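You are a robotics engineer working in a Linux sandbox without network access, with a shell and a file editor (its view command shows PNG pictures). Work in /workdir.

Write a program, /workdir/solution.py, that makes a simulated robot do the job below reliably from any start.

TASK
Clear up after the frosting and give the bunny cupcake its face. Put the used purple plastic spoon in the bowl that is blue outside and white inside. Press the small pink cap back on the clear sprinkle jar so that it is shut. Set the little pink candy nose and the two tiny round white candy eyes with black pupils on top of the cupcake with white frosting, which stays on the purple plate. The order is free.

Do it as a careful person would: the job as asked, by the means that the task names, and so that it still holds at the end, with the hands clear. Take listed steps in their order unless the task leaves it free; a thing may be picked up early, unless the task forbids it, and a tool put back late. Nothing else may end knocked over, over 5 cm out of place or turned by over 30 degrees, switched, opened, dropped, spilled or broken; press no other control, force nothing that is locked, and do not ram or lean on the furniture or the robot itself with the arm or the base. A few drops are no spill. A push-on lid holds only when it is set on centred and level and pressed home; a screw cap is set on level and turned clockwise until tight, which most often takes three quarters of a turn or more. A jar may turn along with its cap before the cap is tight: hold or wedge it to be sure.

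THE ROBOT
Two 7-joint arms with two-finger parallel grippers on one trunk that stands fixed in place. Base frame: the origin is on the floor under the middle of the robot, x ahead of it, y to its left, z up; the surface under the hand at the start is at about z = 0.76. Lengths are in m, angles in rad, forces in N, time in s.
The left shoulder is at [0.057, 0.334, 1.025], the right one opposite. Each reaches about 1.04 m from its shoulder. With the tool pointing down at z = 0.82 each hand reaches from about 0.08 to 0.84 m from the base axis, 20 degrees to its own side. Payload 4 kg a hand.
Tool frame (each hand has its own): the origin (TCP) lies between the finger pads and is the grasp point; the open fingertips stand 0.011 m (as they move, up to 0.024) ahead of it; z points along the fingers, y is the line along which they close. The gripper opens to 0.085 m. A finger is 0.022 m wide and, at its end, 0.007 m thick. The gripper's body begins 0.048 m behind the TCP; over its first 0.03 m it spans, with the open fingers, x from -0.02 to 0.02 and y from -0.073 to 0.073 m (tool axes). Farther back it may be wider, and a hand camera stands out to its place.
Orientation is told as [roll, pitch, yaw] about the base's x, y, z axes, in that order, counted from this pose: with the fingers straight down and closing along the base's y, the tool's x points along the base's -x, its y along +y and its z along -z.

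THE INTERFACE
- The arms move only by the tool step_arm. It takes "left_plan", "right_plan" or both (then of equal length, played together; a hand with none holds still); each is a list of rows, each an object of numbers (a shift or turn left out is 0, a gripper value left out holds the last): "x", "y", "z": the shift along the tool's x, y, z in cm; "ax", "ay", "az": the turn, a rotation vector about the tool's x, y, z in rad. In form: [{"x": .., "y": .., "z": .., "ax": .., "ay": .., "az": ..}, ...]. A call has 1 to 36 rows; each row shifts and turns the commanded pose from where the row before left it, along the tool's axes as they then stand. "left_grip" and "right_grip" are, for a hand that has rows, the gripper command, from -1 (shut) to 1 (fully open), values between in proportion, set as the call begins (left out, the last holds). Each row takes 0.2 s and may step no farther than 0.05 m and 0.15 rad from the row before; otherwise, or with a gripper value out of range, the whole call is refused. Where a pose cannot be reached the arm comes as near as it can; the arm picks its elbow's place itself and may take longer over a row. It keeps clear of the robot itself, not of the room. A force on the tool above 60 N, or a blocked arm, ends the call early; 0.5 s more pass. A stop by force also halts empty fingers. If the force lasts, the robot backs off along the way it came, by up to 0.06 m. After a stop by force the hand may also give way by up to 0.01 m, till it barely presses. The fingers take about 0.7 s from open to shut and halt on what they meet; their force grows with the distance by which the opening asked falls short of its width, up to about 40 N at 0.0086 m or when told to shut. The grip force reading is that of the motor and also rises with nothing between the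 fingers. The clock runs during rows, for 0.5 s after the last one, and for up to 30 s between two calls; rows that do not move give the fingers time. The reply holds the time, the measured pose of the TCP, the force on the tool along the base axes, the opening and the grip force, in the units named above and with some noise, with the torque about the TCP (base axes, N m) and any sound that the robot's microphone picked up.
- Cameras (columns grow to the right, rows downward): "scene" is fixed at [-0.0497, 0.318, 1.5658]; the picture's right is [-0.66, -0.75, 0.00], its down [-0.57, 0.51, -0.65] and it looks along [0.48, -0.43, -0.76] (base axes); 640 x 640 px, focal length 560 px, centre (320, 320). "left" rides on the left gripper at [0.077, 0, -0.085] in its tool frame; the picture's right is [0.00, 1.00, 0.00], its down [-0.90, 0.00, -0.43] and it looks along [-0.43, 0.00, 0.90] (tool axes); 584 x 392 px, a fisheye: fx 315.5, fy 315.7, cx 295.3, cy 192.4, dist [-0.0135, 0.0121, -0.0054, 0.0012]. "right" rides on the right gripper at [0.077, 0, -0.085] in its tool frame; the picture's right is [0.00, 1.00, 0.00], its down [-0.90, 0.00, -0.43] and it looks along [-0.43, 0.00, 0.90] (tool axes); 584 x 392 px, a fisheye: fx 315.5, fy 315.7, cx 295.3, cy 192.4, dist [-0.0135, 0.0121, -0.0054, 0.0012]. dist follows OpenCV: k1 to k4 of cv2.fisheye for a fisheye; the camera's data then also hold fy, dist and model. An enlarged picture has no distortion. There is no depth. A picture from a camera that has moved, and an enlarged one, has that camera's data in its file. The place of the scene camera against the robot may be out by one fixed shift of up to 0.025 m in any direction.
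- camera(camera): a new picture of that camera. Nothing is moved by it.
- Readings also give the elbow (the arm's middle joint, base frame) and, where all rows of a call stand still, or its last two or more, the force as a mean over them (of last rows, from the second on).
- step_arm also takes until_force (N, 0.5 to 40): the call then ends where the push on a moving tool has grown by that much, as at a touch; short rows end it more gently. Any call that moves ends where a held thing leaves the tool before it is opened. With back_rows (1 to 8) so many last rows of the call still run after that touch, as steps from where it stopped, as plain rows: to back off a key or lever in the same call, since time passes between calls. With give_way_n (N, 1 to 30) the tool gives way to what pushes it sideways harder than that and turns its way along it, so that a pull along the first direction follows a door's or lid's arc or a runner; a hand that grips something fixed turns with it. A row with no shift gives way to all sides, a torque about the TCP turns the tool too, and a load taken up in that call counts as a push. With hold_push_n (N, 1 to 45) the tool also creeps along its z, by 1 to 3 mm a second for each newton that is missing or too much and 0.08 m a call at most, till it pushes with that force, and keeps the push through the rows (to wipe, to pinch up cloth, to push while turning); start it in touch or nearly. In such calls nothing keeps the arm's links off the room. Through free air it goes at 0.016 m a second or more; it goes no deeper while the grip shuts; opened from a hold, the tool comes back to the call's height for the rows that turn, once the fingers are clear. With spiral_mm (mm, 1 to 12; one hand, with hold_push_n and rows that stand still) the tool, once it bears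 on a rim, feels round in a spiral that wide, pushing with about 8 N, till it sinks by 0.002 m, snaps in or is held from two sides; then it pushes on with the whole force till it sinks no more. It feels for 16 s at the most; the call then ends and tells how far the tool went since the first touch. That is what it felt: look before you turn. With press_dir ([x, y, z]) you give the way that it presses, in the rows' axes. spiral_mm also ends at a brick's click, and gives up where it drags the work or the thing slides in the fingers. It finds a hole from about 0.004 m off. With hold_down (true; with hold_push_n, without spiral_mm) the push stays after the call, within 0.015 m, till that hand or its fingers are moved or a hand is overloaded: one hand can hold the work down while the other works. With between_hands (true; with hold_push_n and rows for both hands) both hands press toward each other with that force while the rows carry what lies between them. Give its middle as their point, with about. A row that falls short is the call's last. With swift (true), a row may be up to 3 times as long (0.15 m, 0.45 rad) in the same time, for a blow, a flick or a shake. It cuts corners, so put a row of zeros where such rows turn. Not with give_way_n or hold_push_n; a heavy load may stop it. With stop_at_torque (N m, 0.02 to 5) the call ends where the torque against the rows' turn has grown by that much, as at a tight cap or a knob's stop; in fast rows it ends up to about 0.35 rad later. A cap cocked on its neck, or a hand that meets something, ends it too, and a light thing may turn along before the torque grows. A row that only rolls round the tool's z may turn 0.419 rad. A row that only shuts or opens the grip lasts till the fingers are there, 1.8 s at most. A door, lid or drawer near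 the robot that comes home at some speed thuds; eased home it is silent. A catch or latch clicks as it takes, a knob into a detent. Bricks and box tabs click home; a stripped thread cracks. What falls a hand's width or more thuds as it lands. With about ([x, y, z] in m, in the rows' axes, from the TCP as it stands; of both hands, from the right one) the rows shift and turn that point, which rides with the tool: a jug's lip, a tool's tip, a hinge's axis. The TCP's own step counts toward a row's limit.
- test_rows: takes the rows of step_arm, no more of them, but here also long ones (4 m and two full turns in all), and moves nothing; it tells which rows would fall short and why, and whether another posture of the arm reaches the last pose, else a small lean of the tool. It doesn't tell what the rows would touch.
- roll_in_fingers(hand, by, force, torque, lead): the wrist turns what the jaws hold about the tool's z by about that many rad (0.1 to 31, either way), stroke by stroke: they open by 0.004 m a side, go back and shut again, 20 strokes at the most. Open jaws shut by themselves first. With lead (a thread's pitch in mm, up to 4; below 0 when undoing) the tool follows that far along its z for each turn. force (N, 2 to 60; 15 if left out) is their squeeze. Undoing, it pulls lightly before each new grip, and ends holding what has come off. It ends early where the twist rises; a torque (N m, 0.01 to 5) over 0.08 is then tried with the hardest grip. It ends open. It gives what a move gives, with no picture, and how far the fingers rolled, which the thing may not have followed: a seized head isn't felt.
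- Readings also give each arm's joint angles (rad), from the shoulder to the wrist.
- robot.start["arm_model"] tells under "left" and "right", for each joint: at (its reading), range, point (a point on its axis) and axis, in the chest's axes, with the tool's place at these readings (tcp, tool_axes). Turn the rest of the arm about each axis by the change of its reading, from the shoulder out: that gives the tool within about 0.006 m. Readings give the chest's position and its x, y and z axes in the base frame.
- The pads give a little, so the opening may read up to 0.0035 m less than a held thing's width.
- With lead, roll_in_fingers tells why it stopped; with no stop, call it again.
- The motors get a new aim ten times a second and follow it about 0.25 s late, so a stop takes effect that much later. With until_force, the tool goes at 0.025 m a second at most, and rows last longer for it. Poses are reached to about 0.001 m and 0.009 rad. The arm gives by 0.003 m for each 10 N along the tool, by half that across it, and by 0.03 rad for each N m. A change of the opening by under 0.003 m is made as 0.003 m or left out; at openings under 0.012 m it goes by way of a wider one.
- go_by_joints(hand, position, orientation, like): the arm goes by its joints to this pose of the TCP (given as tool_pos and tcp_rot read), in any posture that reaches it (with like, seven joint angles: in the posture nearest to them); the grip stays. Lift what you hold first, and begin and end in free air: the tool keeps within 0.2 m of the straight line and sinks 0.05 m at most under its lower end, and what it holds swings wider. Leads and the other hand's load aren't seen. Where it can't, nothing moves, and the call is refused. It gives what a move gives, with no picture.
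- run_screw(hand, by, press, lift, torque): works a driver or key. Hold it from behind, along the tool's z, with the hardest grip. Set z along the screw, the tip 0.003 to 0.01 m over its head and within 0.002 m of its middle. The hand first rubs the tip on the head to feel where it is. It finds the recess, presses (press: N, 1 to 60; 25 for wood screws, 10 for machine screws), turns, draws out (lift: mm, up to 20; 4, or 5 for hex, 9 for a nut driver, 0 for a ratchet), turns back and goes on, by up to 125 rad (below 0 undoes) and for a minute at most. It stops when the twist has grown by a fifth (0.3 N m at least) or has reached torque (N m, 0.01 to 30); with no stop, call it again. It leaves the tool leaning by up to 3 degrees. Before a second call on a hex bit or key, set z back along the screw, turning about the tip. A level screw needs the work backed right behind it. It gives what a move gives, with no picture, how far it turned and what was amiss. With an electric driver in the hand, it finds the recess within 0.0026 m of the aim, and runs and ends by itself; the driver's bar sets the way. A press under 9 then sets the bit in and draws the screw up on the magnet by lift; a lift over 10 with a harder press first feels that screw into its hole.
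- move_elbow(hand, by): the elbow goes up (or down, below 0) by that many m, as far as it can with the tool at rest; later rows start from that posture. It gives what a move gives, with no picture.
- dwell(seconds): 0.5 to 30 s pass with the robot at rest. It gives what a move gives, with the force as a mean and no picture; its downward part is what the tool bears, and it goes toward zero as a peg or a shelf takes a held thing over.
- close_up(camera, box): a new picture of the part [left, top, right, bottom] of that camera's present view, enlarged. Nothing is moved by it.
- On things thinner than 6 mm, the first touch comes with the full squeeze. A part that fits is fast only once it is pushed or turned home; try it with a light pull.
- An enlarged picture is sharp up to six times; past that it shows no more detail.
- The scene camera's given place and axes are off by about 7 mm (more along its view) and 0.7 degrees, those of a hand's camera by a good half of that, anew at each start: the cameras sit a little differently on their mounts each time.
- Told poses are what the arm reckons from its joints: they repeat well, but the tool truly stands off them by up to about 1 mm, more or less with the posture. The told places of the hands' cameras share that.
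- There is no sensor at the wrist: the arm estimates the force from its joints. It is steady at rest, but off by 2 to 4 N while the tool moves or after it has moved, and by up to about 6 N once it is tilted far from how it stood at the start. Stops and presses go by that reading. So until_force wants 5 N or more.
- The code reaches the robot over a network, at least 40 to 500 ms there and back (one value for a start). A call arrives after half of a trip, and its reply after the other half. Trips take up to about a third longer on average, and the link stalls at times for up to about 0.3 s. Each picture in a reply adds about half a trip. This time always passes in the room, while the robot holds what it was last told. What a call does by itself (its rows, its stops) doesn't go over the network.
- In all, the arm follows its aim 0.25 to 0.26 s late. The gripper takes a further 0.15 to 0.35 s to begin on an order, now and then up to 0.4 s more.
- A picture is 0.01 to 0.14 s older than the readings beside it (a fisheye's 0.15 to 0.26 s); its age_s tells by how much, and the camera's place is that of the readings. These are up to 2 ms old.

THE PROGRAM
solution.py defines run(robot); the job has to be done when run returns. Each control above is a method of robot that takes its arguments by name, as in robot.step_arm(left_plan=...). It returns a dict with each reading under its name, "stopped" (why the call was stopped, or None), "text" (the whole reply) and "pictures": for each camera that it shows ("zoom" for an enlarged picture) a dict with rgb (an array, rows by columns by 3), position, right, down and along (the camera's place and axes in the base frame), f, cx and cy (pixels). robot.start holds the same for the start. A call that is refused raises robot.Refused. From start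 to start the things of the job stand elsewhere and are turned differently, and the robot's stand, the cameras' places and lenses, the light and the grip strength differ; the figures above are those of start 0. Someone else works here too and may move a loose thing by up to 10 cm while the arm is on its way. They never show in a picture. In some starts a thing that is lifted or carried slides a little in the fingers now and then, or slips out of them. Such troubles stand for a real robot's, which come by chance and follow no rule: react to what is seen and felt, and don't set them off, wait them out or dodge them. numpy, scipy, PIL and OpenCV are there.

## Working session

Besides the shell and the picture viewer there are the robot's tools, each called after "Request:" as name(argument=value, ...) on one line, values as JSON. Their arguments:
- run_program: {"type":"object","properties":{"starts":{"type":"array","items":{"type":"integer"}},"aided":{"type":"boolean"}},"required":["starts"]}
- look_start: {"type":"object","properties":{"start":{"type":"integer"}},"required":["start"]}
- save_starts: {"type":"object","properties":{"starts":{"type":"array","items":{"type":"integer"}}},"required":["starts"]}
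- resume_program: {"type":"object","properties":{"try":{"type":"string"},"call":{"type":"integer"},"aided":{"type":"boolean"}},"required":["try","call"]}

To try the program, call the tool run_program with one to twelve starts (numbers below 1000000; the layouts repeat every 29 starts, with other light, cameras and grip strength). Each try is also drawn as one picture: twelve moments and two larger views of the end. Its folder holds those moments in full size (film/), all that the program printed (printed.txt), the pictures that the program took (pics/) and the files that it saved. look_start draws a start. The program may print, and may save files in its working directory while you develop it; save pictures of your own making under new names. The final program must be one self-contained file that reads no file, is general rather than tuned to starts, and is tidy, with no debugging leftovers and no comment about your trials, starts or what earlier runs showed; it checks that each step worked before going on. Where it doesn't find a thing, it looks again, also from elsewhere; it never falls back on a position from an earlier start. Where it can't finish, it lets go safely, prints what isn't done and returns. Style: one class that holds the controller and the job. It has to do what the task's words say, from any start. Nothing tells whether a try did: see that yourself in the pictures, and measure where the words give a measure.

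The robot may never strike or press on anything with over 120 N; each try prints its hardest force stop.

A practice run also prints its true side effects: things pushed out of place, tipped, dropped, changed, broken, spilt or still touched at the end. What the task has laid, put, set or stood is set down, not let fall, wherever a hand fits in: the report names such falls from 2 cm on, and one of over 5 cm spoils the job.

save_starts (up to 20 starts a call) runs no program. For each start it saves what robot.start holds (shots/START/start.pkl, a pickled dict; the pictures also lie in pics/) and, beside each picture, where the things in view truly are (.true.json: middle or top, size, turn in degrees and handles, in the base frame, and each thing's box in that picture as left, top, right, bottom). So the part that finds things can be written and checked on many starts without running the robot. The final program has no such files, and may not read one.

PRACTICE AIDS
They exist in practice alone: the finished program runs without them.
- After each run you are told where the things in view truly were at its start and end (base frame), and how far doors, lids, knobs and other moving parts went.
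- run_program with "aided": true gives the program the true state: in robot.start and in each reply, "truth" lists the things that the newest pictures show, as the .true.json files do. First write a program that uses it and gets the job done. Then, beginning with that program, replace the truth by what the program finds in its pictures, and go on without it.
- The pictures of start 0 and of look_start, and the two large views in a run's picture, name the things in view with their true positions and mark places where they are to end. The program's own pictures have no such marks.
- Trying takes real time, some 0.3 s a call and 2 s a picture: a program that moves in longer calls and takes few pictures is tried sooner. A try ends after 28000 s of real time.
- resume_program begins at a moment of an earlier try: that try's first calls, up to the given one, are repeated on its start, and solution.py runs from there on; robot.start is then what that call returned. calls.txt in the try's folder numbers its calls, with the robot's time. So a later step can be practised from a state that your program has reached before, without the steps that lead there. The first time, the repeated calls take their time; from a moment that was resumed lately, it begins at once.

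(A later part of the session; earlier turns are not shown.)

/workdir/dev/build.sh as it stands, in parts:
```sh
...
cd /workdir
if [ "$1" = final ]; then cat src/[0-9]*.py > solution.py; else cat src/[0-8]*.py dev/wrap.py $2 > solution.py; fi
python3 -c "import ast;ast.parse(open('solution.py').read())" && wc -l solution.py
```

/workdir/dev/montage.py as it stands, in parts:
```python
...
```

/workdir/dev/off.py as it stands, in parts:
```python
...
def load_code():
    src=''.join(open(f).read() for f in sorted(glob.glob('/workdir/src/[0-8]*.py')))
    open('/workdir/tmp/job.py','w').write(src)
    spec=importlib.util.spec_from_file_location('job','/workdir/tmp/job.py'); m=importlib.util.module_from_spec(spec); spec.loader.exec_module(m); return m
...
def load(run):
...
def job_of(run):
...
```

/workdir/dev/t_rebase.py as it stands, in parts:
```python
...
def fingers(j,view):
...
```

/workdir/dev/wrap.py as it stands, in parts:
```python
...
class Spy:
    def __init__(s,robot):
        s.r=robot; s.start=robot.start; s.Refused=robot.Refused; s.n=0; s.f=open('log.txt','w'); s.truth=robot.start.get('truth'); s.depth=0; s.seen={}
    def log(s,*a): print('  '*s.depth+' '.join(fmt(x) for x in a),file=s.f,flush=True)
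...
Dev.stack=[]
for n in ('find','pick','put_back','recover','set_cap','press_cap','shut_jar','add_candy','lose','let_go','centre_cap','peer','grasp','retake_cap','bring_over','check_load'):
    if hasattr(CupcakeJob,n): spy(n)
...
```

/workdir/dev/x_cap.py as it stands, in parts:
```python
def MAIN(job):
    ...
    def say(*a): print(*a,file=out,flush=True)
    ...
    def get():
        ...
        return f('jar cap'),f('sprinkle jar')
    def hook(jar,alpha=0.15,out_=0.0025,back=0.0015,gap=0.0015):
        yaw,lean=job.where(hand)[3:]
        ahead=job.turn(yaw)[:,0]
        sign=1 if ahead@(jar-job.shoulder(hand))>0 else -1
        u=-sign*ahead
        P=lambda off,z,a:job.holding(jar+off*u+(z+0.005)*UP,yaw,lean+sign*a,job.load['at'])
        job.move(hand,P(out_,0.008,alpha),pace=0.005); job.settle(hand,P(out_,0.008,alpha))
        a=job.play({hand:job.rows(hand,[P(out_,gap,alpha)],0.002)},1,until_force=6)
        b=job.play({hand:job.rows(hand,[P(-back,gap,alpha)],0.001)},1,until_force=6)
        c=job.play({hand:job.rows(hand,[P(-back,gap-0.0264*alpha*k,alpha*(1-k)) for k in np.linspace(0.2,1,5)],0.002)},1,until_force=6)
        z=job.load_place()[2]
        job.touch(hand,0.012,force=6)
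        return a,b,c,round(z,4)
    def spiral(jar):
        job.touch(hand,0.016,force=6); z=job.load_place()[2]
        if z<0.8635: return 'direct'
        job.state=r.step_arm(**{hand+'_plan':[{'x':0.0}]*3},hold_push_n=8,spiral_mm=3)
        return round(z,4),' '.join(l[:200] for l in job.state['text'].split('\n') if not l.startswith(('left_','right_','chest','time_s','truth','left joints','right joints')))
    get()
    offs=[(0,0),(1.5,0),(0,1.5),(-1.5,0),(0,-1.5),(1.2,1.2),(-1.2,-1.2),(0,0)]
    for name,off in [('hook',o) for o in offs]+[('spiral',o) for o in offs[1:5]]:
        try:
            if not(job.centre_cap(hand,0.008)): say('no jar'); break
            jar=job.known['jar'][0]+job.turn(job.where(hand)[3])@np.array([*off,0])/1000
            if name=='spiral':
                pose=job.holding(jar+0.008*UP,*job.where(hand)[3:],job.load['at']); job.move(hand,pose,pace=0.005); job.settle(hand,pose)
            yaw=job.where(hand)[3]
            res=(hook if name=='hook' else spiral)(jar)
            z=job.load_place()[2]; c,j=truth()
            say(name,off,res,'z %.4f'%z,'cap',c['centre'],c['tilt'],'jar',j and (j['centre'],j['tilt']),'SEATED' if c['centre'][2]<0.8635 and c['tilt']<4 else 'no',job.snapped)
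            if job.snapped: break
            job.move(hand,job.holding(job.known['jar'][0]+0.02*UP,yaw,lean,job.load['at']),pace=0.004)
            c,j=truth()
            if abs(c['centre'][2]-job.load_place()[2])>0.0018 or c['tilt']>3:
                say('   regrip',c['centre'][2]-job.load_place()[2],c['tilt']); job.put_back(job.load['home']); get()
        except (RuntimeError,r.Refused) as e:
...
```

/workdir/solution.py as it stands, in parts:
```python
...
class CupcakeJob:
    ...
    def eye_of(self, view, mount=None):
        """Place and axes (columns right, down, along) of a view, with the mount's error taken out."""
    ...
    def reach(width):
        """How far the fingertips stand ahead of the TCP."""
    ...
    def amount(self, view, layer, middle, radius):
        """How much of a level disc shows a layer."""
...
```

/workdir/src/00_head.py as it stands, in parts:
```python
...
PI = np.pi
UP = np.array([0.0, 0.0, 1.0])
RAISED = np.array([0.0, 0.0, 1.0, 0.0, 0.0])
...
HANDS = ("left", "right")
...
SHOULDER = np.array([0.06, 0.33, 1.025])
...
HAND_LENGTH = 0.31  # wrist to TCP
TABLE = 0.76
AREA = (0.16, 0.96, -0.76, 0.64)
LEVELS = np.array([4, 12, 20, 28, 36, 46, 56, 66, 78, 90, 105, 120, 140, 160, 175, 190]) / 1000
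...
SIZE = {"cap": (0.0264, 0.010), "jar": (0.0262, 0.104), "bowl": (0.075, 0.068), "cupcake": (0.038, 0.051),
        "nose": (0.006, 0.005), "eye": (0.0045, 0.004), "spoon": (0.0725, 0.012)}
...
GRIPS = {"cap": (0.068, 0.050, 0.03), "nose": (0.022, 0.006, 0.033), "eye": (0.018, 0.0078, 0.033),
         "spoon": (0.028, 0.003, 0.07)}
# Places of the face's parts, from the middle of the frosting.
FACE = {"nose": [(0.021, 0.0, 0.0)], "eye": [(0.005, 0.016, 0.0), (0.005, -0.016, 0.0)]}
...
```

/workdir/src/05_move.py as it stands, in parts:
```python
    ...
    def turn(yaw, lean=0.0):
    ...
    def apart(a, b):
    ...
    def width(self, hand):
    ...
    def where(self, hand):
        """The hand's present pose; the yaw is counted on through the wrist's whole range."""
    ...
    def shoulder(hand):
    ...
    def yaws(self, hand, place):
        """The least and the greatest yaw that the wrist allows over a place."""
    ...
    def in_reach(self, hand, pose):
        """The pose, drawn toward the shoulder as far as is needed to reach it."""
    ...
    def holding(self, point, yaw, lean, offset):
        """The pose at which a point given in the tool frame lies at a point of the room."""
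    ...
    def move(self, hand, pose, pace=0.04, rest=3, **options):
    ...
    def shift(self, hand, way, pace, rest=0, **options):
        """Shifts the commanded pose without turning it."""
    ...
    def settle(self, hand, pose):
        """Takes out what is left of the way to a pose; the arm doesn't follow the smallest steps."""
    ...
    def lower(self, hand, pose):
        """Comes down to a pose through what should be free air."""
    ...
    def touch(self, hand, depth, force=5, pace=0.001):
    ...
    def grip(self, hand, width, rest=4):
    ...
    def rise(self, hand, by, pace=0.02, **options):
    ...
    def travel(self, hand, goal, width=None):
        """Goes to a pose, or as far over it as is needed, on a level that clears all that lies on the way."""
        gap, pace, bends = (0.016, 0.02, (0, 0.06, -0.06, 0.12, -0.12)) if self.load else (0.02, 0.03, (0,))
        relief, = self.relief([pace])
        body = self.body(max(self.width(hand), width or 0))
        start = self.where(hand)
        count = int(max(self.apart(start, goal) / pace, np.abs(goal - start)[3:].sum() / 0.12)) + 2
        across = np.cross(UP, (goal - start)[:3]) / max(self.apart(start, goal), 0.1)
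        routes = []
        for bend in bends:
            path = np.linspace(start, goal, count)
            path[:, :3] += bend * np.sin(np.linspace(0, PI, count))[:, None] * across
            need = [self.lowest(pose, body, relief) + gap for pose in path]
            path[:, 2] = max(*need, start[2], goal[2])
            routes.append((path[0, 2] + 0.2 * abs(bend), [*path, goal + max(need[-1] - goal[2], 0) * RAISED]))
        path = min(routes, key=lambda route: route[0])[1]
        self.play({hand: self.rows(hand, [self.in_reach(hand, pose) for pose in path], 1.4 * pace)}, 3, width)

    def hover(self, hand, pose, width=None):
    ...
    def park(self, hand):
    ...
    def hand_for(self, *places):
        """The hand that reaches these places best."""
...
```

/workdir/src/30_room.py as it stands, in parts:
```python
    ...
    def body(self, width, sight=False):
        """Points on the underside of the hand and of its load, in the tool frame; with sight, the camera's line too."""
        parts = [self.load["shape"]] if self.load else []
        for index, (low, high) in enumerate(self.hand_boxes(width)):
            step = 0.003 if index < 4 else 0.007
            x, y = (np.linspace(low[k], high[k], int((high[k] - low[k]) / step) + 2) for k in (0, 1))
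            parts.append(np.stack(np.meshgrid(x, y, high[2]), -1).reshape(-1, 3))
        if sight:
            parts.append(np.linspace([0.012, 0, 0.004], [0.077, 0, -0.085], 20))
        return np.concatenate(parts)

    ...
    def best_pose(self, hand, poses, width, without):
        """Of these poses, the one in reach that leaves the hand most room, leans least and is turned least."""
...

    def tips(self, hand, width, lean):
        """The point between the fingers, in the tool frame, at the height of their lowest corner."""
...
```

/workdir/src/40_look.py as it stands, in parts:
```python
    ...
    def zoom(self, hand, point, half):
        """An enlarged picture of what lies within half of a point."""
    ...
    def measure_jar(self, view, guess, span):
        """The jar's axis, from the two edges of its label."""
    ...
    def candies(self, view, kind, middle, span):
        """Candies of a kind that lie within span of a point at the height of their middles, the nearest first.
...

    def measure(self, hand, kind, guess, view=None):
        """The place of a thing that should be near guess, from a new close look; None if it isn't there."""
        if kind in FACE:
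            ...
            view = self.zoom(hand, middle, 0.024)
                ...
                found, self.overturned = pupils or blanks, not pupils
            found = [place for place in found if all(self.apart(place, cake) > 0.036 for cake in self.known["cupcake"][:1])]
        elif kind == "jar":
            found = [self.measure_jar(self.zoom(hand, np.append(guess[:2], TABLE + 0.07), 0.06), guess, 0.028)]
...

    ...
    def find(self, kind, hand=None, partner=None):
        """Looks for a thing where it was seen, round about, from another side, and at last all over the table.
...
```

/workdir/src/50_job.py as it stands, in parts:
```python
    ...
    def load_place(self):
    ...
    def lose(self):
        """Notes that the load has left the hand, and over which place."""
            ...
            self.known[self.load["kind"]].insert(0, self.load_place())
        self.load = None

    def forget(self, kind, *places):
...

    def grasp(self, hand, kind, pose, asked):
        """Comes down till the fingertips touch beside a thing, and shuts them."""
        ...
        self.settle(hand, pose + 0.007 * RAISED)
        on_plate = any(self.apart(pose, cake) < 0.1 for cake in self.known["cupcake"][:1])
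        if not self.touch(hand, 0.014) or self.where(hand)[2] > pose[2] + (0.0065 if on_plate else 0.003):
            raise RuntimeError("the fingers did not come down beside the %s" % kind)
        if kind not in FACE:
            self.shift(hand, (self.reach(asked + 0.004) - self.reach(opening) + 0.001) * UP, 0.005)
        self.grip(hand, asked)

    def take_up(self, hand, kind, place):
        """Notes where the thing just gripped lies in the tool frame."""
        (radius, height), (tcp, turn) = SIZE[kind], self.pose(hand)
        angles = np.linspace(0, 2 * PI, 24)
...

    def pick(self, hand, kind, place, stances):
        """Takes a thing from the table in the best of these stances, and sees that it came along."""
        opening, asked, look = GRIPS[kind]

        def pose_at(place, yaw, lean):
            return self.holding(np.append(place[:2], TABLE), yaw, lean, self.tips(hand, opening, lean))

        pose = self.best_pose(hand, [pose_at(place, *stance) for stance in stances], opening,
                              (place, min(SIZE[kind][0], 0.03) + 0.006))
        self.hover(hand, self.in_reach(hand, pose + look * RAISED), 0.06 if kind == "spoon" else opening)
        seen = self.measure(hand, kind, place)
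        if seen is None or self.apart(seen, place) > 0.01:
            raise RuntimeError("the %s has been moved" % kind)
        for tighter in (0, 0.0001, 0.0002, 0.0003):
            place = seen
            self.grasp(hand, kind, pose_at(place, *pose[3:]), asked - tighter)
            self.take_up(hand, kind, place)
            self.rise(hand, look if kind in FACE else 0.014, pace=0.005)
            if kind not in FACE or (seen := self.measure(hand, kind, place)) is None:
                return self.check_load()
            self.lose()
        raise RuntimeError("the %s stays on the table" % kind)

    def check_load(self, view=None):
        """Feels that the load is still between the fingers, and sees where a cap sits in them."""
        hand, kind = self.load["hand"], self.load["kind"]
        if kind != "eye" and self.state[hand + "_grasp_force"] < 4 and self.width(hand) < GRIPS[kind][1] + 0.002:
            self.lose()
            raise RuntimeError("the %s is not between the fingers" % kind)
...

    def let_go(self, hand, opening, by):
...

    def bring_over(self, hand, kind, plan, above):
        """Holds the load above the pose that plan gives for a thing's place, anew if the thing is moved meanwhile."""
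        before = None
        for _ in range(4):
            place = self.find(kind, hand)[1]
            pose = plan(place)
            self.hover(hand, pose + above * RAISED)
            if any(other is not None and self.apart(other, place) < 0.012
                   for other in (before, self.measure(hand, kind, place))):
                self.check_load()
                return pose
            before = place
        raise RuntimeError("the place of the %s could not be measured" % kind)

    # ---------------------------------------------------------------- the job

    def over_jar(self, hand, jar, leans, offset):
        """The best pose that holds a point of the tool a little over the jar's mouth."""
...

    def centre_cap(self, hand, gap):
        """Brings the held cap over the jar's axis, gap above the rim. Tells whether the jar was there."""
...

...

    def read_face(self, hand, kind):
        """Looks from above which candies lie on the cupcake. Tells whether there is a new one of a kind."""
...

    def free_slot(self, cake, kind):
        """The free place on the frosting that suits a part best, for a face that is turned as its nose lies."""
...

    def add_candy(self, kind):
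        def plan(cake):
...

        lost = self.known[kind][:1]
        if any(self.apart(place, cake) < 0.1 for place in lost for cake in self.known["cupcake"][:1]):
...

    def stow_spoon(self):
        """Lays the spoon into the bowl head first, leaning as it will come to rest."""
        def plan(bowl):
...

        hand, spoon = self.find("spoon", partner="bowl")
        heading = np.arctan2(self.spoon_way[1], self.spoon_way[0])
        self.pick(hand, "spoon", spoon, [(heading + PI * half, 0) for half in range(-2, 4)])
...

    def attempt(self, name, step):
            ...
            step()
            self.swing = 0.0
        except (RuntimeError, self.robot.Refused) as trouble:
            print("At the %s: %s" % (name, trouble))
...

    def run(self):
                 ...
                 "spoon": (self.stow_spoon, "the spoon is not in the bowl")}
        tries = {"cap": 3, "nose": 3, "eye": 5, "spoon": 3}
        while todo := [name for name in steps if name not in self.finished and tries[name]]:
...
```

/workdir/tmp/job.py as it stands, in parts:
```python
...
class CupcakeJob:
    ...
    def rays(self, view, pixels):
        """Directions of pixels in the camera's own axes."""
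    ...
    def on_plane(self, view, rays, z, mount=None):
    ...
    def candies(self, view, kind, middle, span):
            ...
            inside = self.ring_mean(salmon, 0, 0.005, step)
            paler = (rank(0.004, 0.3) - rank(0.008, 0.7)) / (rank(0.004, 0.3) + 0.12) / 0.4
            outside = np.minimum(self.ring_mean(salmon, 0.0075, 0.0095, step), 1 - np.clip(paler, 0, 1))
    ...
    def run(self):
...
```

```bash
cd /workdir/dev; cat t_candy.py; python3 sv.py 6 230 017_start39:30,31,33,39,43,44,46,47,52,53,54,55
```

```text
from off import *
import collections
bad=[]; st=collections.defaultdict(list)
for run in sys.argv[1:]:
    j,S,V=dataset(run)
    for i,v in enumerate(V):
        if 'dist' in v or not v['tag'].endswith(('measure','read_face','add_candy')) or 'add_candy' not in v['tag']: continue
        j.prepare(v); face=not v['tag'].endswith('measure'); z=0.812 if face else 0.7622
        c=j.on_plane(v,j.rays(v,np.array([292.,292])),z); span=0.034 if face else 0.012
        T=[t for t in v['truth'] if t['name'].startswith('candy') and j.apart(t['centre'],c)<span-0.001 and abs(t['centre'][2]-z)<0.008]
        for k in ('nose','eye')+(() if face else ('blank',)):
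            F=j.candies(v,k,c,span); tt=[t for t in T if t['name']=='candy '+k.replace('blank','eye')]
            if k=='blank' and tt and tt[0]['tilt']<90: continue
            if k=='eye': tt=[t for t in tt if t['tilt']<90]
            key=(k,'face' if face else 'table','there' if tt else 'absent'); st[key].append(j.fit[0])
            if len(F)!=len(tt): bad.append((run,i,k,len(F),len(tt),j.fit))
            for t in tt:
                if F: f=min(F,key=lambda f:j.apart(f,t['centre'])); st[(k,key[1],'err')].append(np.r_[(f-t['centre'])[:2],0]@v['tool'][1]*1000)
np.set_printoptions(precision=2,suppress=True)
for k in sorted(st):
    A=np.array(st[k]); print(k,len(A),*( ('mean',A.mean(0)[:2],'max',np.abs(A).max(0)[:2]) if k[2]=='err' else (np.percentile(A,[0,5,50,95,100]),)))
print(bad)
```

View /workdir/tmp/m1.png

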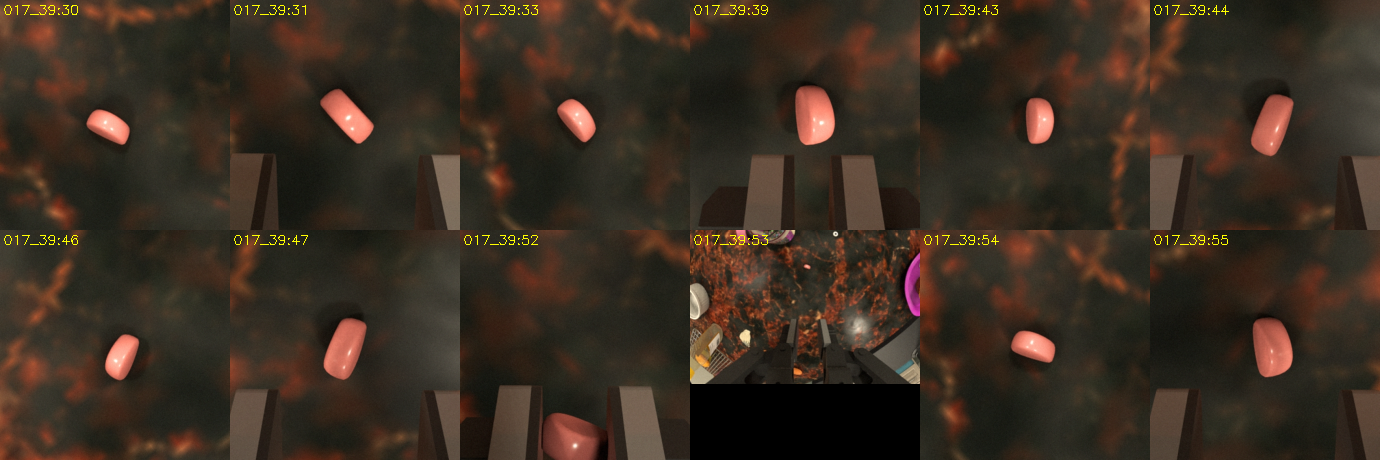

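```bash
cd /workdir
python3 - <<'E'
p='dev/off.py'; s=open(p).read()
s=s.replace("    open('/workdir/tmp/job.py','w').write(src)","    src=src.replace('        while score.max() > 0.5','        self.fit=[round(float(score.max()),2)]\\n        while score.max() > 0.5')\n    open('/workdir/tmp/job.py','w').write(src)")
open(p,'w').write(s)
p='dev/t_candy.py'; s=open(p).read()
s=s.replace("or 'add_candy' not in v['tag']","or ('add_candy' not in v['tag'] and not run.startswith('017')) or 'shut_jar' in v['tag']")
s=s.replace("'there' if tt else 'absent')","('edge' if k=='nose' and 50<tt[0]['tilt']<130 else 'there') if tt else 'absent')")
s=s.replace("if len(F)!=len(tt): bad","if len(F)!=len(tt) and k!='blank': bad")
open(p,'w').write(s)
E
cd dev; R="013_start1 013_start29 013_start4 013_start13 015_start2 015_start9 015_start13 015_start29 016_start39 016_start30 016_start4 016_start36 016_start40 016_start41 016_start45 016_start46 017_start39 017_start13 017_start29"; echo $R > runs.txt; python3 t_candy.py $R | grep -v "'blank'"
sed -i 's/paler = (rank(0.004, 0.3) - rank(0.008, 0.7)) \/ (rank(0.004, 0.3) + 0.12) \/ 0.4/paler = (rank(0.002, 0.3) - rank(0.008, 0.7)) \/ (rank(0.002, 0.3) + 0.12) \/ 0.4/' ../src/40_look.py;  python3 t_candy.py $R | grep -E "'nose'"
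```

```text
('eye', 'face', 'absent') 4 [0. 0. 0. 0. 0.]
('eye', 'face', 'err') 12 mean [-0.29  0.81] max [1.35 1.38]
('eye', 'face', 'there') 8 [0.97 0.97 1.04 1.08 1.08]
('eye', 'table', 'absent') 165 [0.   0.   0.   0.   1.05]
('eye', 'table', 'err') 64 mean [-0.41  0.68] max [1.19 1.31]
('eye', 'table', 'there') 64 [1.   1.01 1.05 1.11 1.12]
('nose', 'face', 'absent') 1 [0.09 0.09 0.09 0.09 0.09]
('nose', 'face', 'err') 11 mean [-0.09  1.07] max [1.28 1.72]
('nose', 'face', 'there') 11 [0.99 0.99 1.   1.33 1.35]
('nose', 'table', 'absent') 128 [0.   0.   0.   0.03 0.2 ]
('nose', 'table', 'edge') 21 [0.02 0.05 0.85 0.9  0.98]
('nose', 'table', 'err') 98 mean [-0.71  0.99] max [2.2  1.89]
('nose', 'table', 'there') 80 [0.87 1.   1.01 1.45 1.81]
[('013_start4', 91, 'eye', 1, 0, [1.05]), ('017_start39', 31, 'nose', 0, 1, [0.02]), ('017_start39', 34, 'nose', 0, 1, [0.05]), ('017_start39', 44, 'nose', 0, 1, [0.42])]
('nose', 'face', 'absent') 1 [0.09 0.09 0.09 0.09 0.09]
('nose', 'face', 'err') 11 mean [-0.09  1.07] max [1.28 1.72]
('nose', 'face', 'there') 11 [0.99 0.99 1.   1.33 1.35]
('nose', 'table', 'absent') 128 [0.   0.   0.   0.22 0.86]
('nose', 'table', 'edge') 21 [0.7  0.7  0.85 0.91 0.98]
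('nose', 'table', 'err') 101 mean [-0.61  0.99] max [2.25 1.92]
('nose', 'table', 'there') 80 [0.9  1.   1.01 1.45 1.81]
[('013_start4', 91, 'eye', 1, 0, [1.05]), ('017_start13', 49, 'nose', 1, 0, [0.86])]
```

```bash
cd /workdir/dev; python3 sv.py 4 300 017_start13:49,48 013_start4:91; python3 - <<'E'
from off import *
j,V=job_of('017_start13'); print(V[49]['tag'],[(t['name'],t['centre']) for t in V[49]['truth']][:5], j.on_plane(V[49],j.rays(V[49],np.array([292.,292])),0.762))
E
```

```text
pick/measure [('plastic spoon', [0.317, -0.291, 0.766]), ('cereal bowl', [0.519, -0.25, 0.794]), ('sprinkle jar', [0.742, 0.074, 0.812]), ('candy nose', [0.674, -0.033, 0.795]), ('frosted cupcake', [0.356, -0.081, 0.789])] [ 0.67371346 -0.03327396  0.762     ]
```

View /workdir/tmp/m1.png

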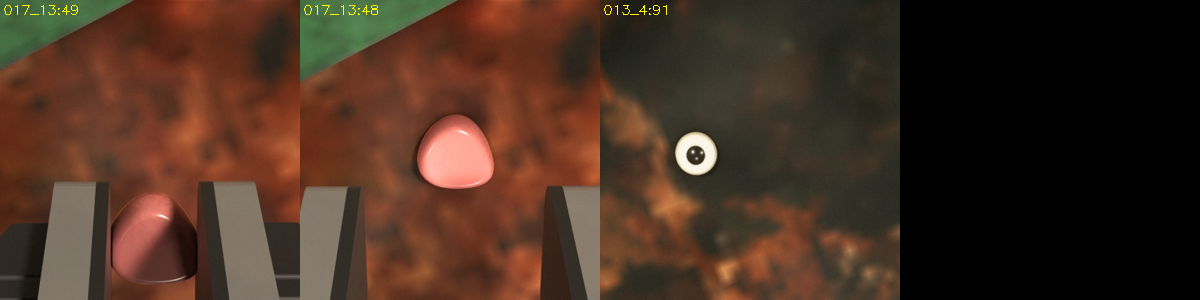

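```bash
cd /workdir; python3 - <<'E'
p='src/50_job.py'; s=open(p).read()
a=s.index('    def centre_cap('); b=s.index('    def read_face(')
s=s[:a]+'''    def sight_jar(self, hand):
        """Measures the jar from close over it, and in the same picture a held cap. Tells whether the jar was there."""
        view = self.zoom(hand, self.known["jar"][0], 0.06)
        jar = self.measure_jar(view, self.known["jar"][0], 0.012)
        if jar is not None:
            self.known["jar"][0] = jar
            if self.load:
                self.check_load(view)
        return jar is not None

    def hook_cap(self, hand, jar):
        """Hooks the tilted cap over the jar's neck, draws the neck into it, levels it and lowers it.

        Tells whether it went down over the neck."""
        yaw, lean = self.where(hand)[3:]
        sign = np.copysign(1, self.turn(yaw)[:, 0] @ (jar - self.shoulder(hand)))
        start, *path = (self.holding(jar + self.turn(yaw) @ [sign * ahead, 0, -height], yaw, lean + sign * tilt, self.load["at"])
                        for ahead, height, tilt in HOOK)
        self.move(hand, start, pace=0.005)
        self.settle(hand, start)
        for pose in path:
            self.move(hand, pose, pace=0.0012, rest=1, until_force=6)
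        return self.touch(hand, 0.012, force=6) and self.load_place()[2] < jar[2] - 0.0005

    def set_cap(self, hand):
        for _ in range(3):
            above = self.over_jar(hand, self.known["jar"][0], [self.load["home"][4]], self.load["at"])
            self.hover(hand, above)
            if self.sight_jar(hand):
                break
            self.find("jar", hand)
        else:
            raise RuntimeError("the jar's place could not be measured")
        if not self.hook_cap(hand, self.known["jar"][0]):
            self.rise(hand, 0.025, pace=0.005)
            raise RuntimeError("the cap did not go over the jar's neck")
        self.lose()
        self.let_go(hand, GRIPS["cap"][0], 0.027)

    def press_cap(self, hand, lean):
        """Presses straight down on the cap with the fingertips, ever harder, till it is heard to snap home."""
        if not self.sight_jar(hand):
            self.find("jar", hand)
        jar = self.known["jar"][0]
        corner = np.array([-0.011 * np.sign(lean) * (abs(lean) > 0.03), self.middle[hand], self.reach(0.02)])
        if self.where(hand)[2] > jar[2] + 0.06:
            self.hover(hand, self.over_jar(hand, jar, [lean], corner), 0.02)
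        self.move(hand, self.holding(jar + 0.014 * UP, self.where(hand)[3], lean, corner), pace=0.01, width=0.02)
        free = np.array(self.state[hand + "_force"])
        if not self.touch(hand, 0.017, force=6):
            raise RuntimeError("the cap is not on the jar")
        spot = self.pose(hand)[0]
        for _ in range(20):
            push, drift = self.state[hand + "_force"] - free, self.pose(hand)[0] - spot
            if self.snapped or push[2] > 46 or np.hypot(*drift[:2]) > 0.004:
                break
            way = np.clip(push / 6700 - 0.7 * drift, -0.001, 0.001)
            self.shift(hand, np.append(way[:2], -min(10, 51 - push[2]) / 3300), 0.0012, rest=1)
        self.rise(hand, 0.03, pace=0.01, width=0.026)

    def shut_jar(self):
        hand, jar = self.find("jar", partner="cap")
        lean = self.over_jar(hand, jar, (0, 0.07, 0.13, 0.2, 0.28), np.array([0, 0, 0.017]))[4]
        self.snapped = False
        if self.amount(self.zoom(hand, jar, 0.05), "pink", jar + 0.004 * UP, 0.02) < 0.7:
            cap = self.find("cap", hand)[1]
            self.pick(hand, "cap", cap, self.stances(hand, cap, [lean]))
            self.set_cap(hand)
        self.press_cap(hand, lean)
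        if not self.snapped:
            raise RuntimeError("the cap did not snap home")
        self.finished.add("cap")

'''+s[b:]

# pick
a=s.index('    def pick('); b=s.index('    def check_load(')
s=s[:a]+'''    def pick(self, hand, kind, place, stances):
        """Takes a thing from the table in the best of these stances, and sees that it came along."""
        opening, asked, look = GRIPS[kind]

        def pose_at(place, yaw, lean):
            return self.holding(np.append(place[:2], TABLE), yaw, lean, self.tips(hand, kind, lean))

        stances = [stance for stance in stances if not abs(np.sin(stance[0] - self.shunned)) < 0.4] or stances
        floor = 0.05 if self.on_plate(place) and kind in FACE else min(SIZE[kind][0], 0.03) + 0.006
        pose = self.best_pose(hand, [pose_at(place, *stance) for stance in stances], opening, (place, floor))
        self.hover(hand, self.in_reach(hand, pose + look * RAISED), 0.06 if kind == "spoon" else opening)
        seen = self.measure(hand, kind, place)
        if seen is None or self.apart(seen, place) > 0.01:
            raise RuntimeError("the %s has been moved" % kind)
        self.shunned = pose[3]
        for tighter in (0, 0.0001, 0.0002, 0.0003):
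            place = seen
            self.grasp(hand, kind, pose_at(place, *pose[3:]), asked - tighter)
            self.take_up(hand, kind, place)
            self.rise(hand, look if kind in FACE else 0.014, pace=0.005)
            if kind not in FACE or self.bears(hand) or (seen := self.measure(hand, kind, place)) is None:
                self.check_load()
                self.shunned = np.nan
                return
            self.lose()
        raise RuntimeError("the %s stays on the table" % kind)

'''+s[b:]
s=s.replace('''        if kind != "eye" and self.state[hand + "_grasp_force"] < 4 and self.width(hand) < GRIPS[kind][1] + 0.002:
''','''        if kind != "eye" and not self.bears(hand) and self.width(hand) < GRIPS[kind][1] + 0.002:
''')
s=s.replace('''        on_plate = any(self.apart(pose, cake) < 0.1 for cake in self.known["cupcake"][:1])
        if not self.touch(hand, 0.014) or self.where(hand)[2] > pose[2] + (0.0065 if on_plate else 0.003):
''','''        if not self.touch(hand, 0.014) or self.where(hand)[2] > pose[2] + (0.0065 if self.on_plate(pose) else 0.003):
''')
s=s.replace('''        self.grip(hand, asked)

    def take_up''','''        self.grip(hand, asked)
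        if kind == "nose" and not self.bears(hand):  # it may stand on its edge
            self.grip(hand, 0.002)

    def take_up''')
s=s.replace('''    def grasp(self, hand''','''    def on_plate(self, place):
        return any(self.apart(place, cake) < 0.1 for cake in self.known["cupcake"][:1])

    def bears(self, hand):
        return self.state[hand + "_grasp_force"] > 4

    def grasp(self, hand''')

a=s.index('    def bring_over('); b=s.index('    # ---------------------------------------------------------------- the job')
s=s[:a]+'''    def bring_over(self, hand, kind, plan, above):
        """Holds the load above the pose that plan gives for a thing's place, anew if the thing was moved meanwhile."""
        before = None
        for _ in range(4):
            place = self.known[kind][0]
            pose = plan(place)
            self.hover(hand, pose + above * RAISED)
            if any(other is not None and self.apart(other, place) < 0.012
                   for other in (before, self.measure(hand, kind, place))):
                self.check_load()
                return pose
            before = place
            self.find(kind, hand)
        raise RuntimeError("the place of the %s could not be measured" % kind)

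'''+s[b:]

a=s.index('    def read_face('); b=s.index('    def free_slot(')
s=s[:a]+'''    def read_face(self, hand=None):
        """Looks from above which candies lie on the cupcake."""
        hand, cake = self.find("cupcake", hand)
        top = np.append(cake[:2], TABLE + SIZE["cupcake"][1] + 0.001)
        view = self.zoom(hand, top, 0.05)
        self.face = {part: self.candies(view, part, top, 0.036) for part in FACE}
        self.face["eye"] += [cake + way for way in self.blanks if all(self.apart(cake + way, eye) > 0.008 for eye in self.face["eye"])]
        self.finished -= set(FACE)
        self.finished |= {part for part in FACE if len(self.face[part]) >= len(FACE[part])}

    def search_plate(self, hand, kind):
        """Looks from all sides for a candy that has fallen on the plate, where the cupcake may hide it."""
        cake = self.known["cupcake"][0] * [1, 1, 0] + (TABLE + 0.0055) * UP
        least, most = self.yaws(hand, cake)
        for bearing in np.linspace(least - 0.25, most + 0.25, 5):
            outward, yaw = self.turn(bearing)[:, 0], np.clip(bearing, least + 0.25, most - 0.25)
            self.travel(hand, self.holding(cake + 0.125 * outward + 0.2 * UP, yaw, 0, CAMERA), 0.085)
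            view = self.zoom(hand, cake + 0.055 * outward, 0.06)
            for place in self.candies(view, kind, cake + 0.055 * outward, 0.05):
                if not self.covered(view, place) and self.apart(place, cake) > 0.027:
                    self.known[kind].insert(0, place)
                    return self.uncover(hand, place)

    def uncover(self, hand, place):
        """Eases the cupcake along its plate where it leaves the fingers no room at a fallen candy."""
        cake, gap = self.known["cupcake"][0], self.apart(place, self.known["cupcake"][0])
        if gap < 0.055:
            way = (cake - place) * [1, 1, 0] / gap
            start = cake * [1, 1, 0] - 0.058 * way + (TABLE + 0.022) * UP
            poses = [self.holding(start, np.arctan2(way[1], way[0]) + PI * half, 0, [0, 0, self.reach(0.02)]) for half in range(-2, 4)]
            self.hover(hand, self.best_pose(hand, poses, 0.02, (start, 0.03)), 0.02)
            self.shift(hand, (0.07 - gap) * way, 0.002, until_force=5)
            self.shift(hand, -0.008 * way, 0.004)
            self.rise(hand, 0.045)
            self.known["cupcake"][0] = cake + (0.06 - gap) * way
            self.read_face(hand)

'''+s[b:]

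a=s.index('        lost = self.known[kind][:1]'); b=s.index('    def stow_spoon(')
s=s[:a]+'''        count = len(self.face[kind])
        lost = [place for place in self.known[kind][:1] if place[2] > TABLE + 0.03 and self.on_plate(place, 0.04)]
        if lost or not any(self.face.values()):
            hand = self.hand_for(*self.known["cupcake"][:1] or [SHOULDER])
            self.read_face(hand)
            if len(self.face[kind]) > count:
                return self.forget(kind, *lost)
            if lost:
                self.search_plate(hand, kind)
        hand, place = self.find(kind, partner="cupcake")
        self.pick(hand, kind, place, self.stances(hand, place))
        self.known[kind].append(place)
        pose = self.bring_over(hand, "cupcake", plan, 0.018)
        self.lower(hand, pose)
        if kind == "eye" and self.overturned:
            self.blanks.append(self.load_place() - self.known["cupcake"][0])
        self.lose()
        self.let_go(hand, self.width(hand) + 0.006, 0.02)
        self.read_face(hand)
        if len(self.face[kind]) <= count:
            raise RuntimeError("the %s is not seen on the cupcake" % kind)
        self.forget(kind, place, self.known[kind][0])

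'''+s[b:]
s=s.replace('''    def on_plate(self, place):
        return any(self.apart(place, cake) < 0.1 for''','''    def on_plate(self, place, margin=0.0):
        return any(self.apart(place, cake) < 0.1 + margin for''')
s=s.replace('''        hand, spoon = self.find("spoon", partner="bowl")
''','''        hand = self.find("bowl", partner="spoon")[0]
        spoon = self.find("spoon", hand)[1]
''')
s=s.replace('tries = {"cap": 3, "nose": 3, "eye": 5, "spoon": 3}','tries = {"cap": 5, "nose": 6, "eye": 8, "spoon": 4}')
open(p,'w').write(s)

p='src/30_room.py'; s=open(p).read()
a=s.index('    def tips(')
s=s[:a]+'''    def tips(self, hand, kind, lean):
        """The point between the open fingers that is to meet a thing, in the tool frame, level with their lowest corner.

        Leaning fingers take a candy near that corner, where they reach down to it."""
        aside = np.clip(0.011 - 0.001 / max(abs(lean), 0.01), 0, 0.006) if kind in FACE else 0
        return np.array([-aside * np.sign(lean), self.middle[hand], self.reach(GRIPS[kind][0]) + (0.011 - aside) * np.tan(abs(lean))])
'''
s=s.replace("np.linspace([0.012, 0, 0.004], [0.077, 0, -0.085], 20)","np.linspace([0.012, 0, 0.004], CAMERA, 20)")
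open(p,'w').write(s)

p='src/40_look.py'; s=open(p).read()
s=s.replace('''            found = [place for place in found if all(self.apart(place, cake) > 0.036 for cake in self.known["cupcake"][:1])]
''','''            found = [place for place in found if not self.covered(view, place)]
''')
s=s.replace('''    def measure(self, hand''','''    def covered(self, view, place):
        """Whether what seems to lie at a place lies on the frosting or is held between the fingers."""
        camera = self.eye_of(view)[0]
        covers = [(np.append(cake[:2], TABLE + SIZE["cupcake"][1]), 0.034) for cake in self.known["cupcake"][:1]]
        covers += [(self.load_place(), 0.005)] if self.load else []
        return any(self.apart(camera + (place - camera) * (cover - camera)[2] / (place - camera)[2], cover) < radius
                   for cover, radius in covers)

    def measure(self, hand''')
open(p,'w').write(s)

p='src/00_head.py'; s=open(p).read()
s=s.replace('''TABLE = 0.76
''','''CAMERA = np.array([0.077, 0.0, -0.085])  # in the tool frame
TABLE = 0.76
''')
s=s.replace('''# Places of the face's''','''# The cap's way onto the jar: how far past the jar's axis, how high over its rim, how much tilted.
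HOOK = ((-0.0045, 0.014, 0.2), (-0.0045, 0.0072, 0.2), (0.003, 0.0072, 0.2), (0.003, 0.002, 0.0))
# Places of the face's''')
s=s.replace('''        self.load = None
''','''        self.blanks = []  # where eyes lie on the cupcake with their pupils down
        self.load = None
''').replace('''        self.swing = 0.0
''','''        self.swing = 0.0  # after a failure, things are looked at from another side
        self.shunned = np.nan  # and gripped at another yaw
''')
open(p,'w').write(s)

p='src/05_move.py'; s=open(p).read()
s=s.replace('''            routes.append((path[0, 2] + 0.2 * abs(bend), [*path, goal + max(need[-1] - goal[2], 0) * RAISED]))
''','''            cost = path[0, 2] + np.mean(need) + 0.15 * abs(bend) + 2 * np.maximum(0.3 - path[:, 0], 0).max()
            routes.append((cost, [*path, goal + max(need[-1] - goal[2], 0) * RAISED]))
''').replace('''on a level that clears all that lies on the way."""''','''on a level that clears all that lies on the way.

        A load goes round tall things rather than over them, and keeps away from the table's front edge."""''')
open(p,'w').write(s)

p='dev/wrap.py'; s=open(p).read()
s=s.replace("'centre_cap','peer'","'hook_cap','search_plate','uncover','peer'")
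s=s.replace("s.r=robot; s.start=robot.start;","s.r=robot; s.start=robot.start if 'left' in (robot.start.get('pictures') or {}) and 'right' in robot.start['pictures'] else dict(robot.start,pictures={h:robot.camera(camera=h)['pictures'][h] for h in HANDS});")
open(p,'w').write(s)

p='dev/x_cap.py'; s=open(p).read()
a=s.index('    def hook('); b=s.index('    get()\n    offs')
s=s[:a]+s[b:]
s=s.replace("offs=[(0,0),(1.5,0),(0,1.5),(-1.5,0),(0,-1.5),(1.2,1.2),(-1.2,-1.2),(0,0)]","offs=[(0,0),(1.5,0),(0,1.5),(-1.5,0),(0,-1.5),(1.2,1.2),(-1.2,-1.2),(1.2,-1.2),(-1.2,1.2)]")
s=s.replace("+[('spiral',o) for o in offs[1:5]]","").replace("job.centre_cap(hand,0.008)","job.sight_jar(hand)").replace("res=(hook if name=='hook' else spiral)(jar)","res=job.hook_cap(hand,jar)")
s+='''    job.set_cap(hand); job.press_cap(hand,lean); say('snapped',job.snapped); job.park(hand)
'''
open(p,'w').write(s)
E
dev/build.sh dev dev/x_cap.py; python3 -m pyflakes solution.py 2>/dev/null | head
```

```text
1281 solution.py
```

Request:
run_program(starts=[30,13], aided=true)

```text
start 30: the program ran to its end; ended at 217 s after 139 calls; force stops 0; side effects: none; picture: runs/019_start30/film.png
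truly, at the start (base frame, m): plastic spoon middle [0.522, -0.38, 0.766], turned 8.0 degrees; cereal bowl middle [0.562, -0.25, 0.794], turned 90.0 degrees; sprinkle jar middle [0.408, 0.055, 0.812], turned -70.0 degrees; candy nose middle [0.593, 0.152, 0.762], turned 168.0 degrees; frosted cupcake middle [0.399, -0.081, 0.789]; candy eye middle [0.642, 0.044, 0.762], turned 102.0 degrees; golden syrup bottle flip lid middle [0.62, 0.4, 0.931], turned to -0.0 degrees (shut 0.0, open 150.0); jar cap middle [0.43, 0.14, 0.765], turned 90.0 degrees; golden syrup bottle middle [0.62, 0.4, 0.843], turned 110.0 degrees; plastic spoon middle [0.457, 0.375, 0.766], turned -174.0 degrees; sugar bunny ear middle [0.439, -0.139, 0.765], turned 114.0 degrees; liquorice whisker middle [0.375, -0.143, 0.764], turned 150.0 degrees; plastic plate middle [0.397, -0.1, 0.77], turned 93.0 degrees; sugar bunny ear middle [0.451, -0.112, 0.765], turned 98.0 degrees; liquorice whisker middle [0.363, -0.118, 0.764], turned 120.0 degrees; ramekin middle [0.725, 0.345, 0.783], turned 90.0 degrees
truly, at the end (base frame, m): plastic spoon middle [0.522, -0.38, 0.766], turned 8.0 degrees; cereal bowl middle [0.562, -0.25, 0.794], turned 90.0 degrees; sprinkle jar middle [0.421, 0.037, 0.812], turned -60.0 degrees; candy nose middle [0.593, 0.152, 0.762], turned 168.0 degrees; frosted cupcake middle [0.399, -0.081, 0.789]; candy eye middle [0.712, 0.178, 0.762], turned 156.0 degrees; candy eye middle [0.642, 0.044, 0.762], turned 102.0 degrees; plain cupcake in a blue case middle [0.39, 0.554, 0.801]; golden syrup bottle flip lid middle [0.62, 0.4, 0.931], turned to -0.0 degrees (shut 0.0, open 150.0); plastic spoon middle [0.457, 0.375, 0.766], turned -174.0 degrees; plain cupcake in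 a pink case middle [0.5, 0.63, 0.801]; cooling rack middle [0.5, 0.59, 0.769], turned 180.0 degrees; golden syrup bottle middle [0.62, 0.4, 0.843], turned 110.0 degrees; plain cupcake in a yellow case middle [0.61, 0.551, 0.802]; turntable platter middle [0.665, -0.53, 0.823], turned to 0.0 degrees (shut 0.0, open 360.0); liquorice whisker middle [0.375, -0.143, 0.764], turned 150.0 degrees
truly, parts that move: golden syrup bottle flip lid turns from 0 (shut) to 150 (open) degrees: -0 at the start, -0 to -0 on the way, -0 at the end; turntable platter turns from 0 (shut) to 360 (open) degrees: 0 at the start, 0 to 0 on the way, 0 at the end

start 13: the program ran to its end; ended at 323 s after 160 calls; force stops 0; side effects: none; picture: runs/019_start13/film.png
truly, at the start (base frame, m): plastic spoon middle [0.317, -0.291, 0.766], turned 163.0 degrees; cereal bowl middle [0.519, -0.25, 0.794], turned 90.0 degrees; sprinkle jar middle [0.742, 0.074, 0.812], turned 91.0 degrees; candy nose middle [0.564, -0.085, 0.762], turned 53.0 degrees; frosted cupcake middle [0.356, -0.081, 0.789]; candy eye middle [0.633, 0.169, 0.762], turned -8.0 degrees; candy eye middle [0.64, 0.194, 0.762], turned -97.0 degrees; sugar bunny ear middle [0.396, -0.139, 0.765], turned 114.0 degrees; sugar bunny ear middle [0.408, -0.112, 0.765], turned 98.0 degrees; liquorice whisker middle [0.332, -0.143, 0.764], turned 150.0 degrees; golden syrup bottle flip lid middle [0.57, 0.4, 0.931], turned to -0.0 degrees (shut 0.0, open 150.0); jar cap middle [0.38, 0.14, 0.765], turned 90.0 degrees; plastic plate middle [0.354, -0.1, 0.77], turned 93.0 degrees; liquorice whisker middle [0.32, -0.118, 0.764], turned 120.0 degrees; liquorice whisker middle [0.299, -0.094, 0.764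], turned 90.0 degrees; golden syrup bottle middle [0.57, 0.4, 0.843], turned 110.0 degrees
truly, at the end (base frame, m): plastic spoon middle [0.317, -0.291, 0.766], turned 163.0 degrees; cereal bowl middle [0.519, -0.25, 0.794], turned 90.0 degrees; sprinkle jar middle [0.752, 0.058, 0.812], turned 90.0 degrees; candy nose middle [0.564, -0.085, 0.762], turned 53.0 degrees; frosted cupcake middle [0.356, -0.081, 0.789]; candy eye middle [0.633, 0.169, 0.762], turned -8.0 degrees; candy eye middle [0.64, 0.194, 0.762], turned -97.0 degrees; plastic spoon middle [0.414, 0.375, 0.766], turned -174.0 degrees; turntable platter middle [0.615, -0.53, 0.823], turned to 0.0 degrees (shut 0.0, open 360.0); cake turntable middle [0.615, -0.53, 0.786], turned 90.0 degrees; liquorice whisker middle [0.332, -0.143, 0.764], turned 150.0 degrees; sugar bunny ear middle [0.396, -0.139, 0.765], turned 114.0 degrees
truly, parts that move: golden syrup bottle flip lid turns from 0 (shut) to 150 (open) degrees: -0 at the start, -0 to -0 on the way, -0 at the end; turntable platter turns from 0 (shut) to 360 (open) degrees: 0 at the start, 0 to 0 on the way, 0 at the end
```

```bash
cd /workdir; cat runs/019_*/cap.txt | cut -c1-200
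```

```text
hook (0, 0) False z 0.8662 cap [0.744, 0.072, 0.869] 3 jar ([0.744, 0.073, 0.812], 1) no False
   regrip 0.0030934420676832497 3
hook (1.5, 0) False z 0.8685 cap [0.747, 0.069, 0.869] 1 jar ([0.745, 0.071, 0.813], 3) no False
hook (0, 1.5) False z 0.8680 cap [0.744, 0.071, 0.869] 3 jar ([0.744, 0.071, 0.812], 0) no False
hook (-1.5, 0) False z 0.8670 cap [0.745, 0.069, 0.868] 6 jar ([0.745, 0.069, 0.812], 0) no False
hook (0, -1.5) False z 0.8681 cap [0.746, 0.071, 0.869] 1 jar ([0.746, 0.069, 0.812], 0) no False
hook (1.2, 1.2) False z 0.8680 cap [0.748, 0.066, 0.869] 1 jar ([0.747, 0.066, 0.813], 2) no False
hook (-1.2, -1.2) False z 0.8654 cap [0.748, 0.067, 0.866] 2 jar ([0.748, 0.067, 0.812], 0) no False
hook (1.2, -1.2) False z 0.8656 cap [0.751, 0.062, 0.867] 1 jar ([0.75, 0.063, 0.813], 2) no False
hook (-1.2, 1.2) True z 0.8617 cap [0.749, 0.061, 0.863] 1 jar ([0.749, 0.061, 0.812], 0) SEATED False
snapped True
hook (0, 0) True z 0.8623 cap [0.409, 0.053, 0.862] 0 jar ([0.409, 0.053, 0.812], 0) SEATED False
hook (1.5, 0) True z 0.8624 cap [0.411, 0.049, 0.862] 1 jar ([0.411, 0.049, 0.812], 0) SEATED False
hook (0, 1.5) True z 0.8623 cap [0.411, 0.047, 0.863] 1 jar ([0.411, 0.048, 0.812], 1) SEATED False
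hook (-1.5, 0) True z 0.8623 cap [0.412, 0.047, 0.863] 1 jar ([0.412, 0.047, 0.812], 1) SEATED False
hook (0, -1.5) True z 0.8622 cap [0.415, 0.045, 0.862] 0 jar ([0.415, 0.046, 0.812], 0) SEATED False
hook (1.2, 1.2) True z 0.8622 cap [0.415, 0.042, 0.862] 0 jar ([0.415, 0.042, 0.812], 0) SEATED False
hook (-1.2, -1.2) True z 0.8621 cap [0.418, 0.042, 0.862] 0 jar ([0.417, 0.042, 0.812], 0) SEATED False
hook (1.2, -1.2) True z 0.8623 cap [0.42, 0.039, 0.862] 1 jar ([0.42, 0.04, 0.812], 0) SEATED False
hook (-1.2, 1.2) True z 0.8621 cap [0.42, 0.038, 0.862] 0 jar ([0.42, 0.038, 0.812], 0) SEATED False
snapped True
```

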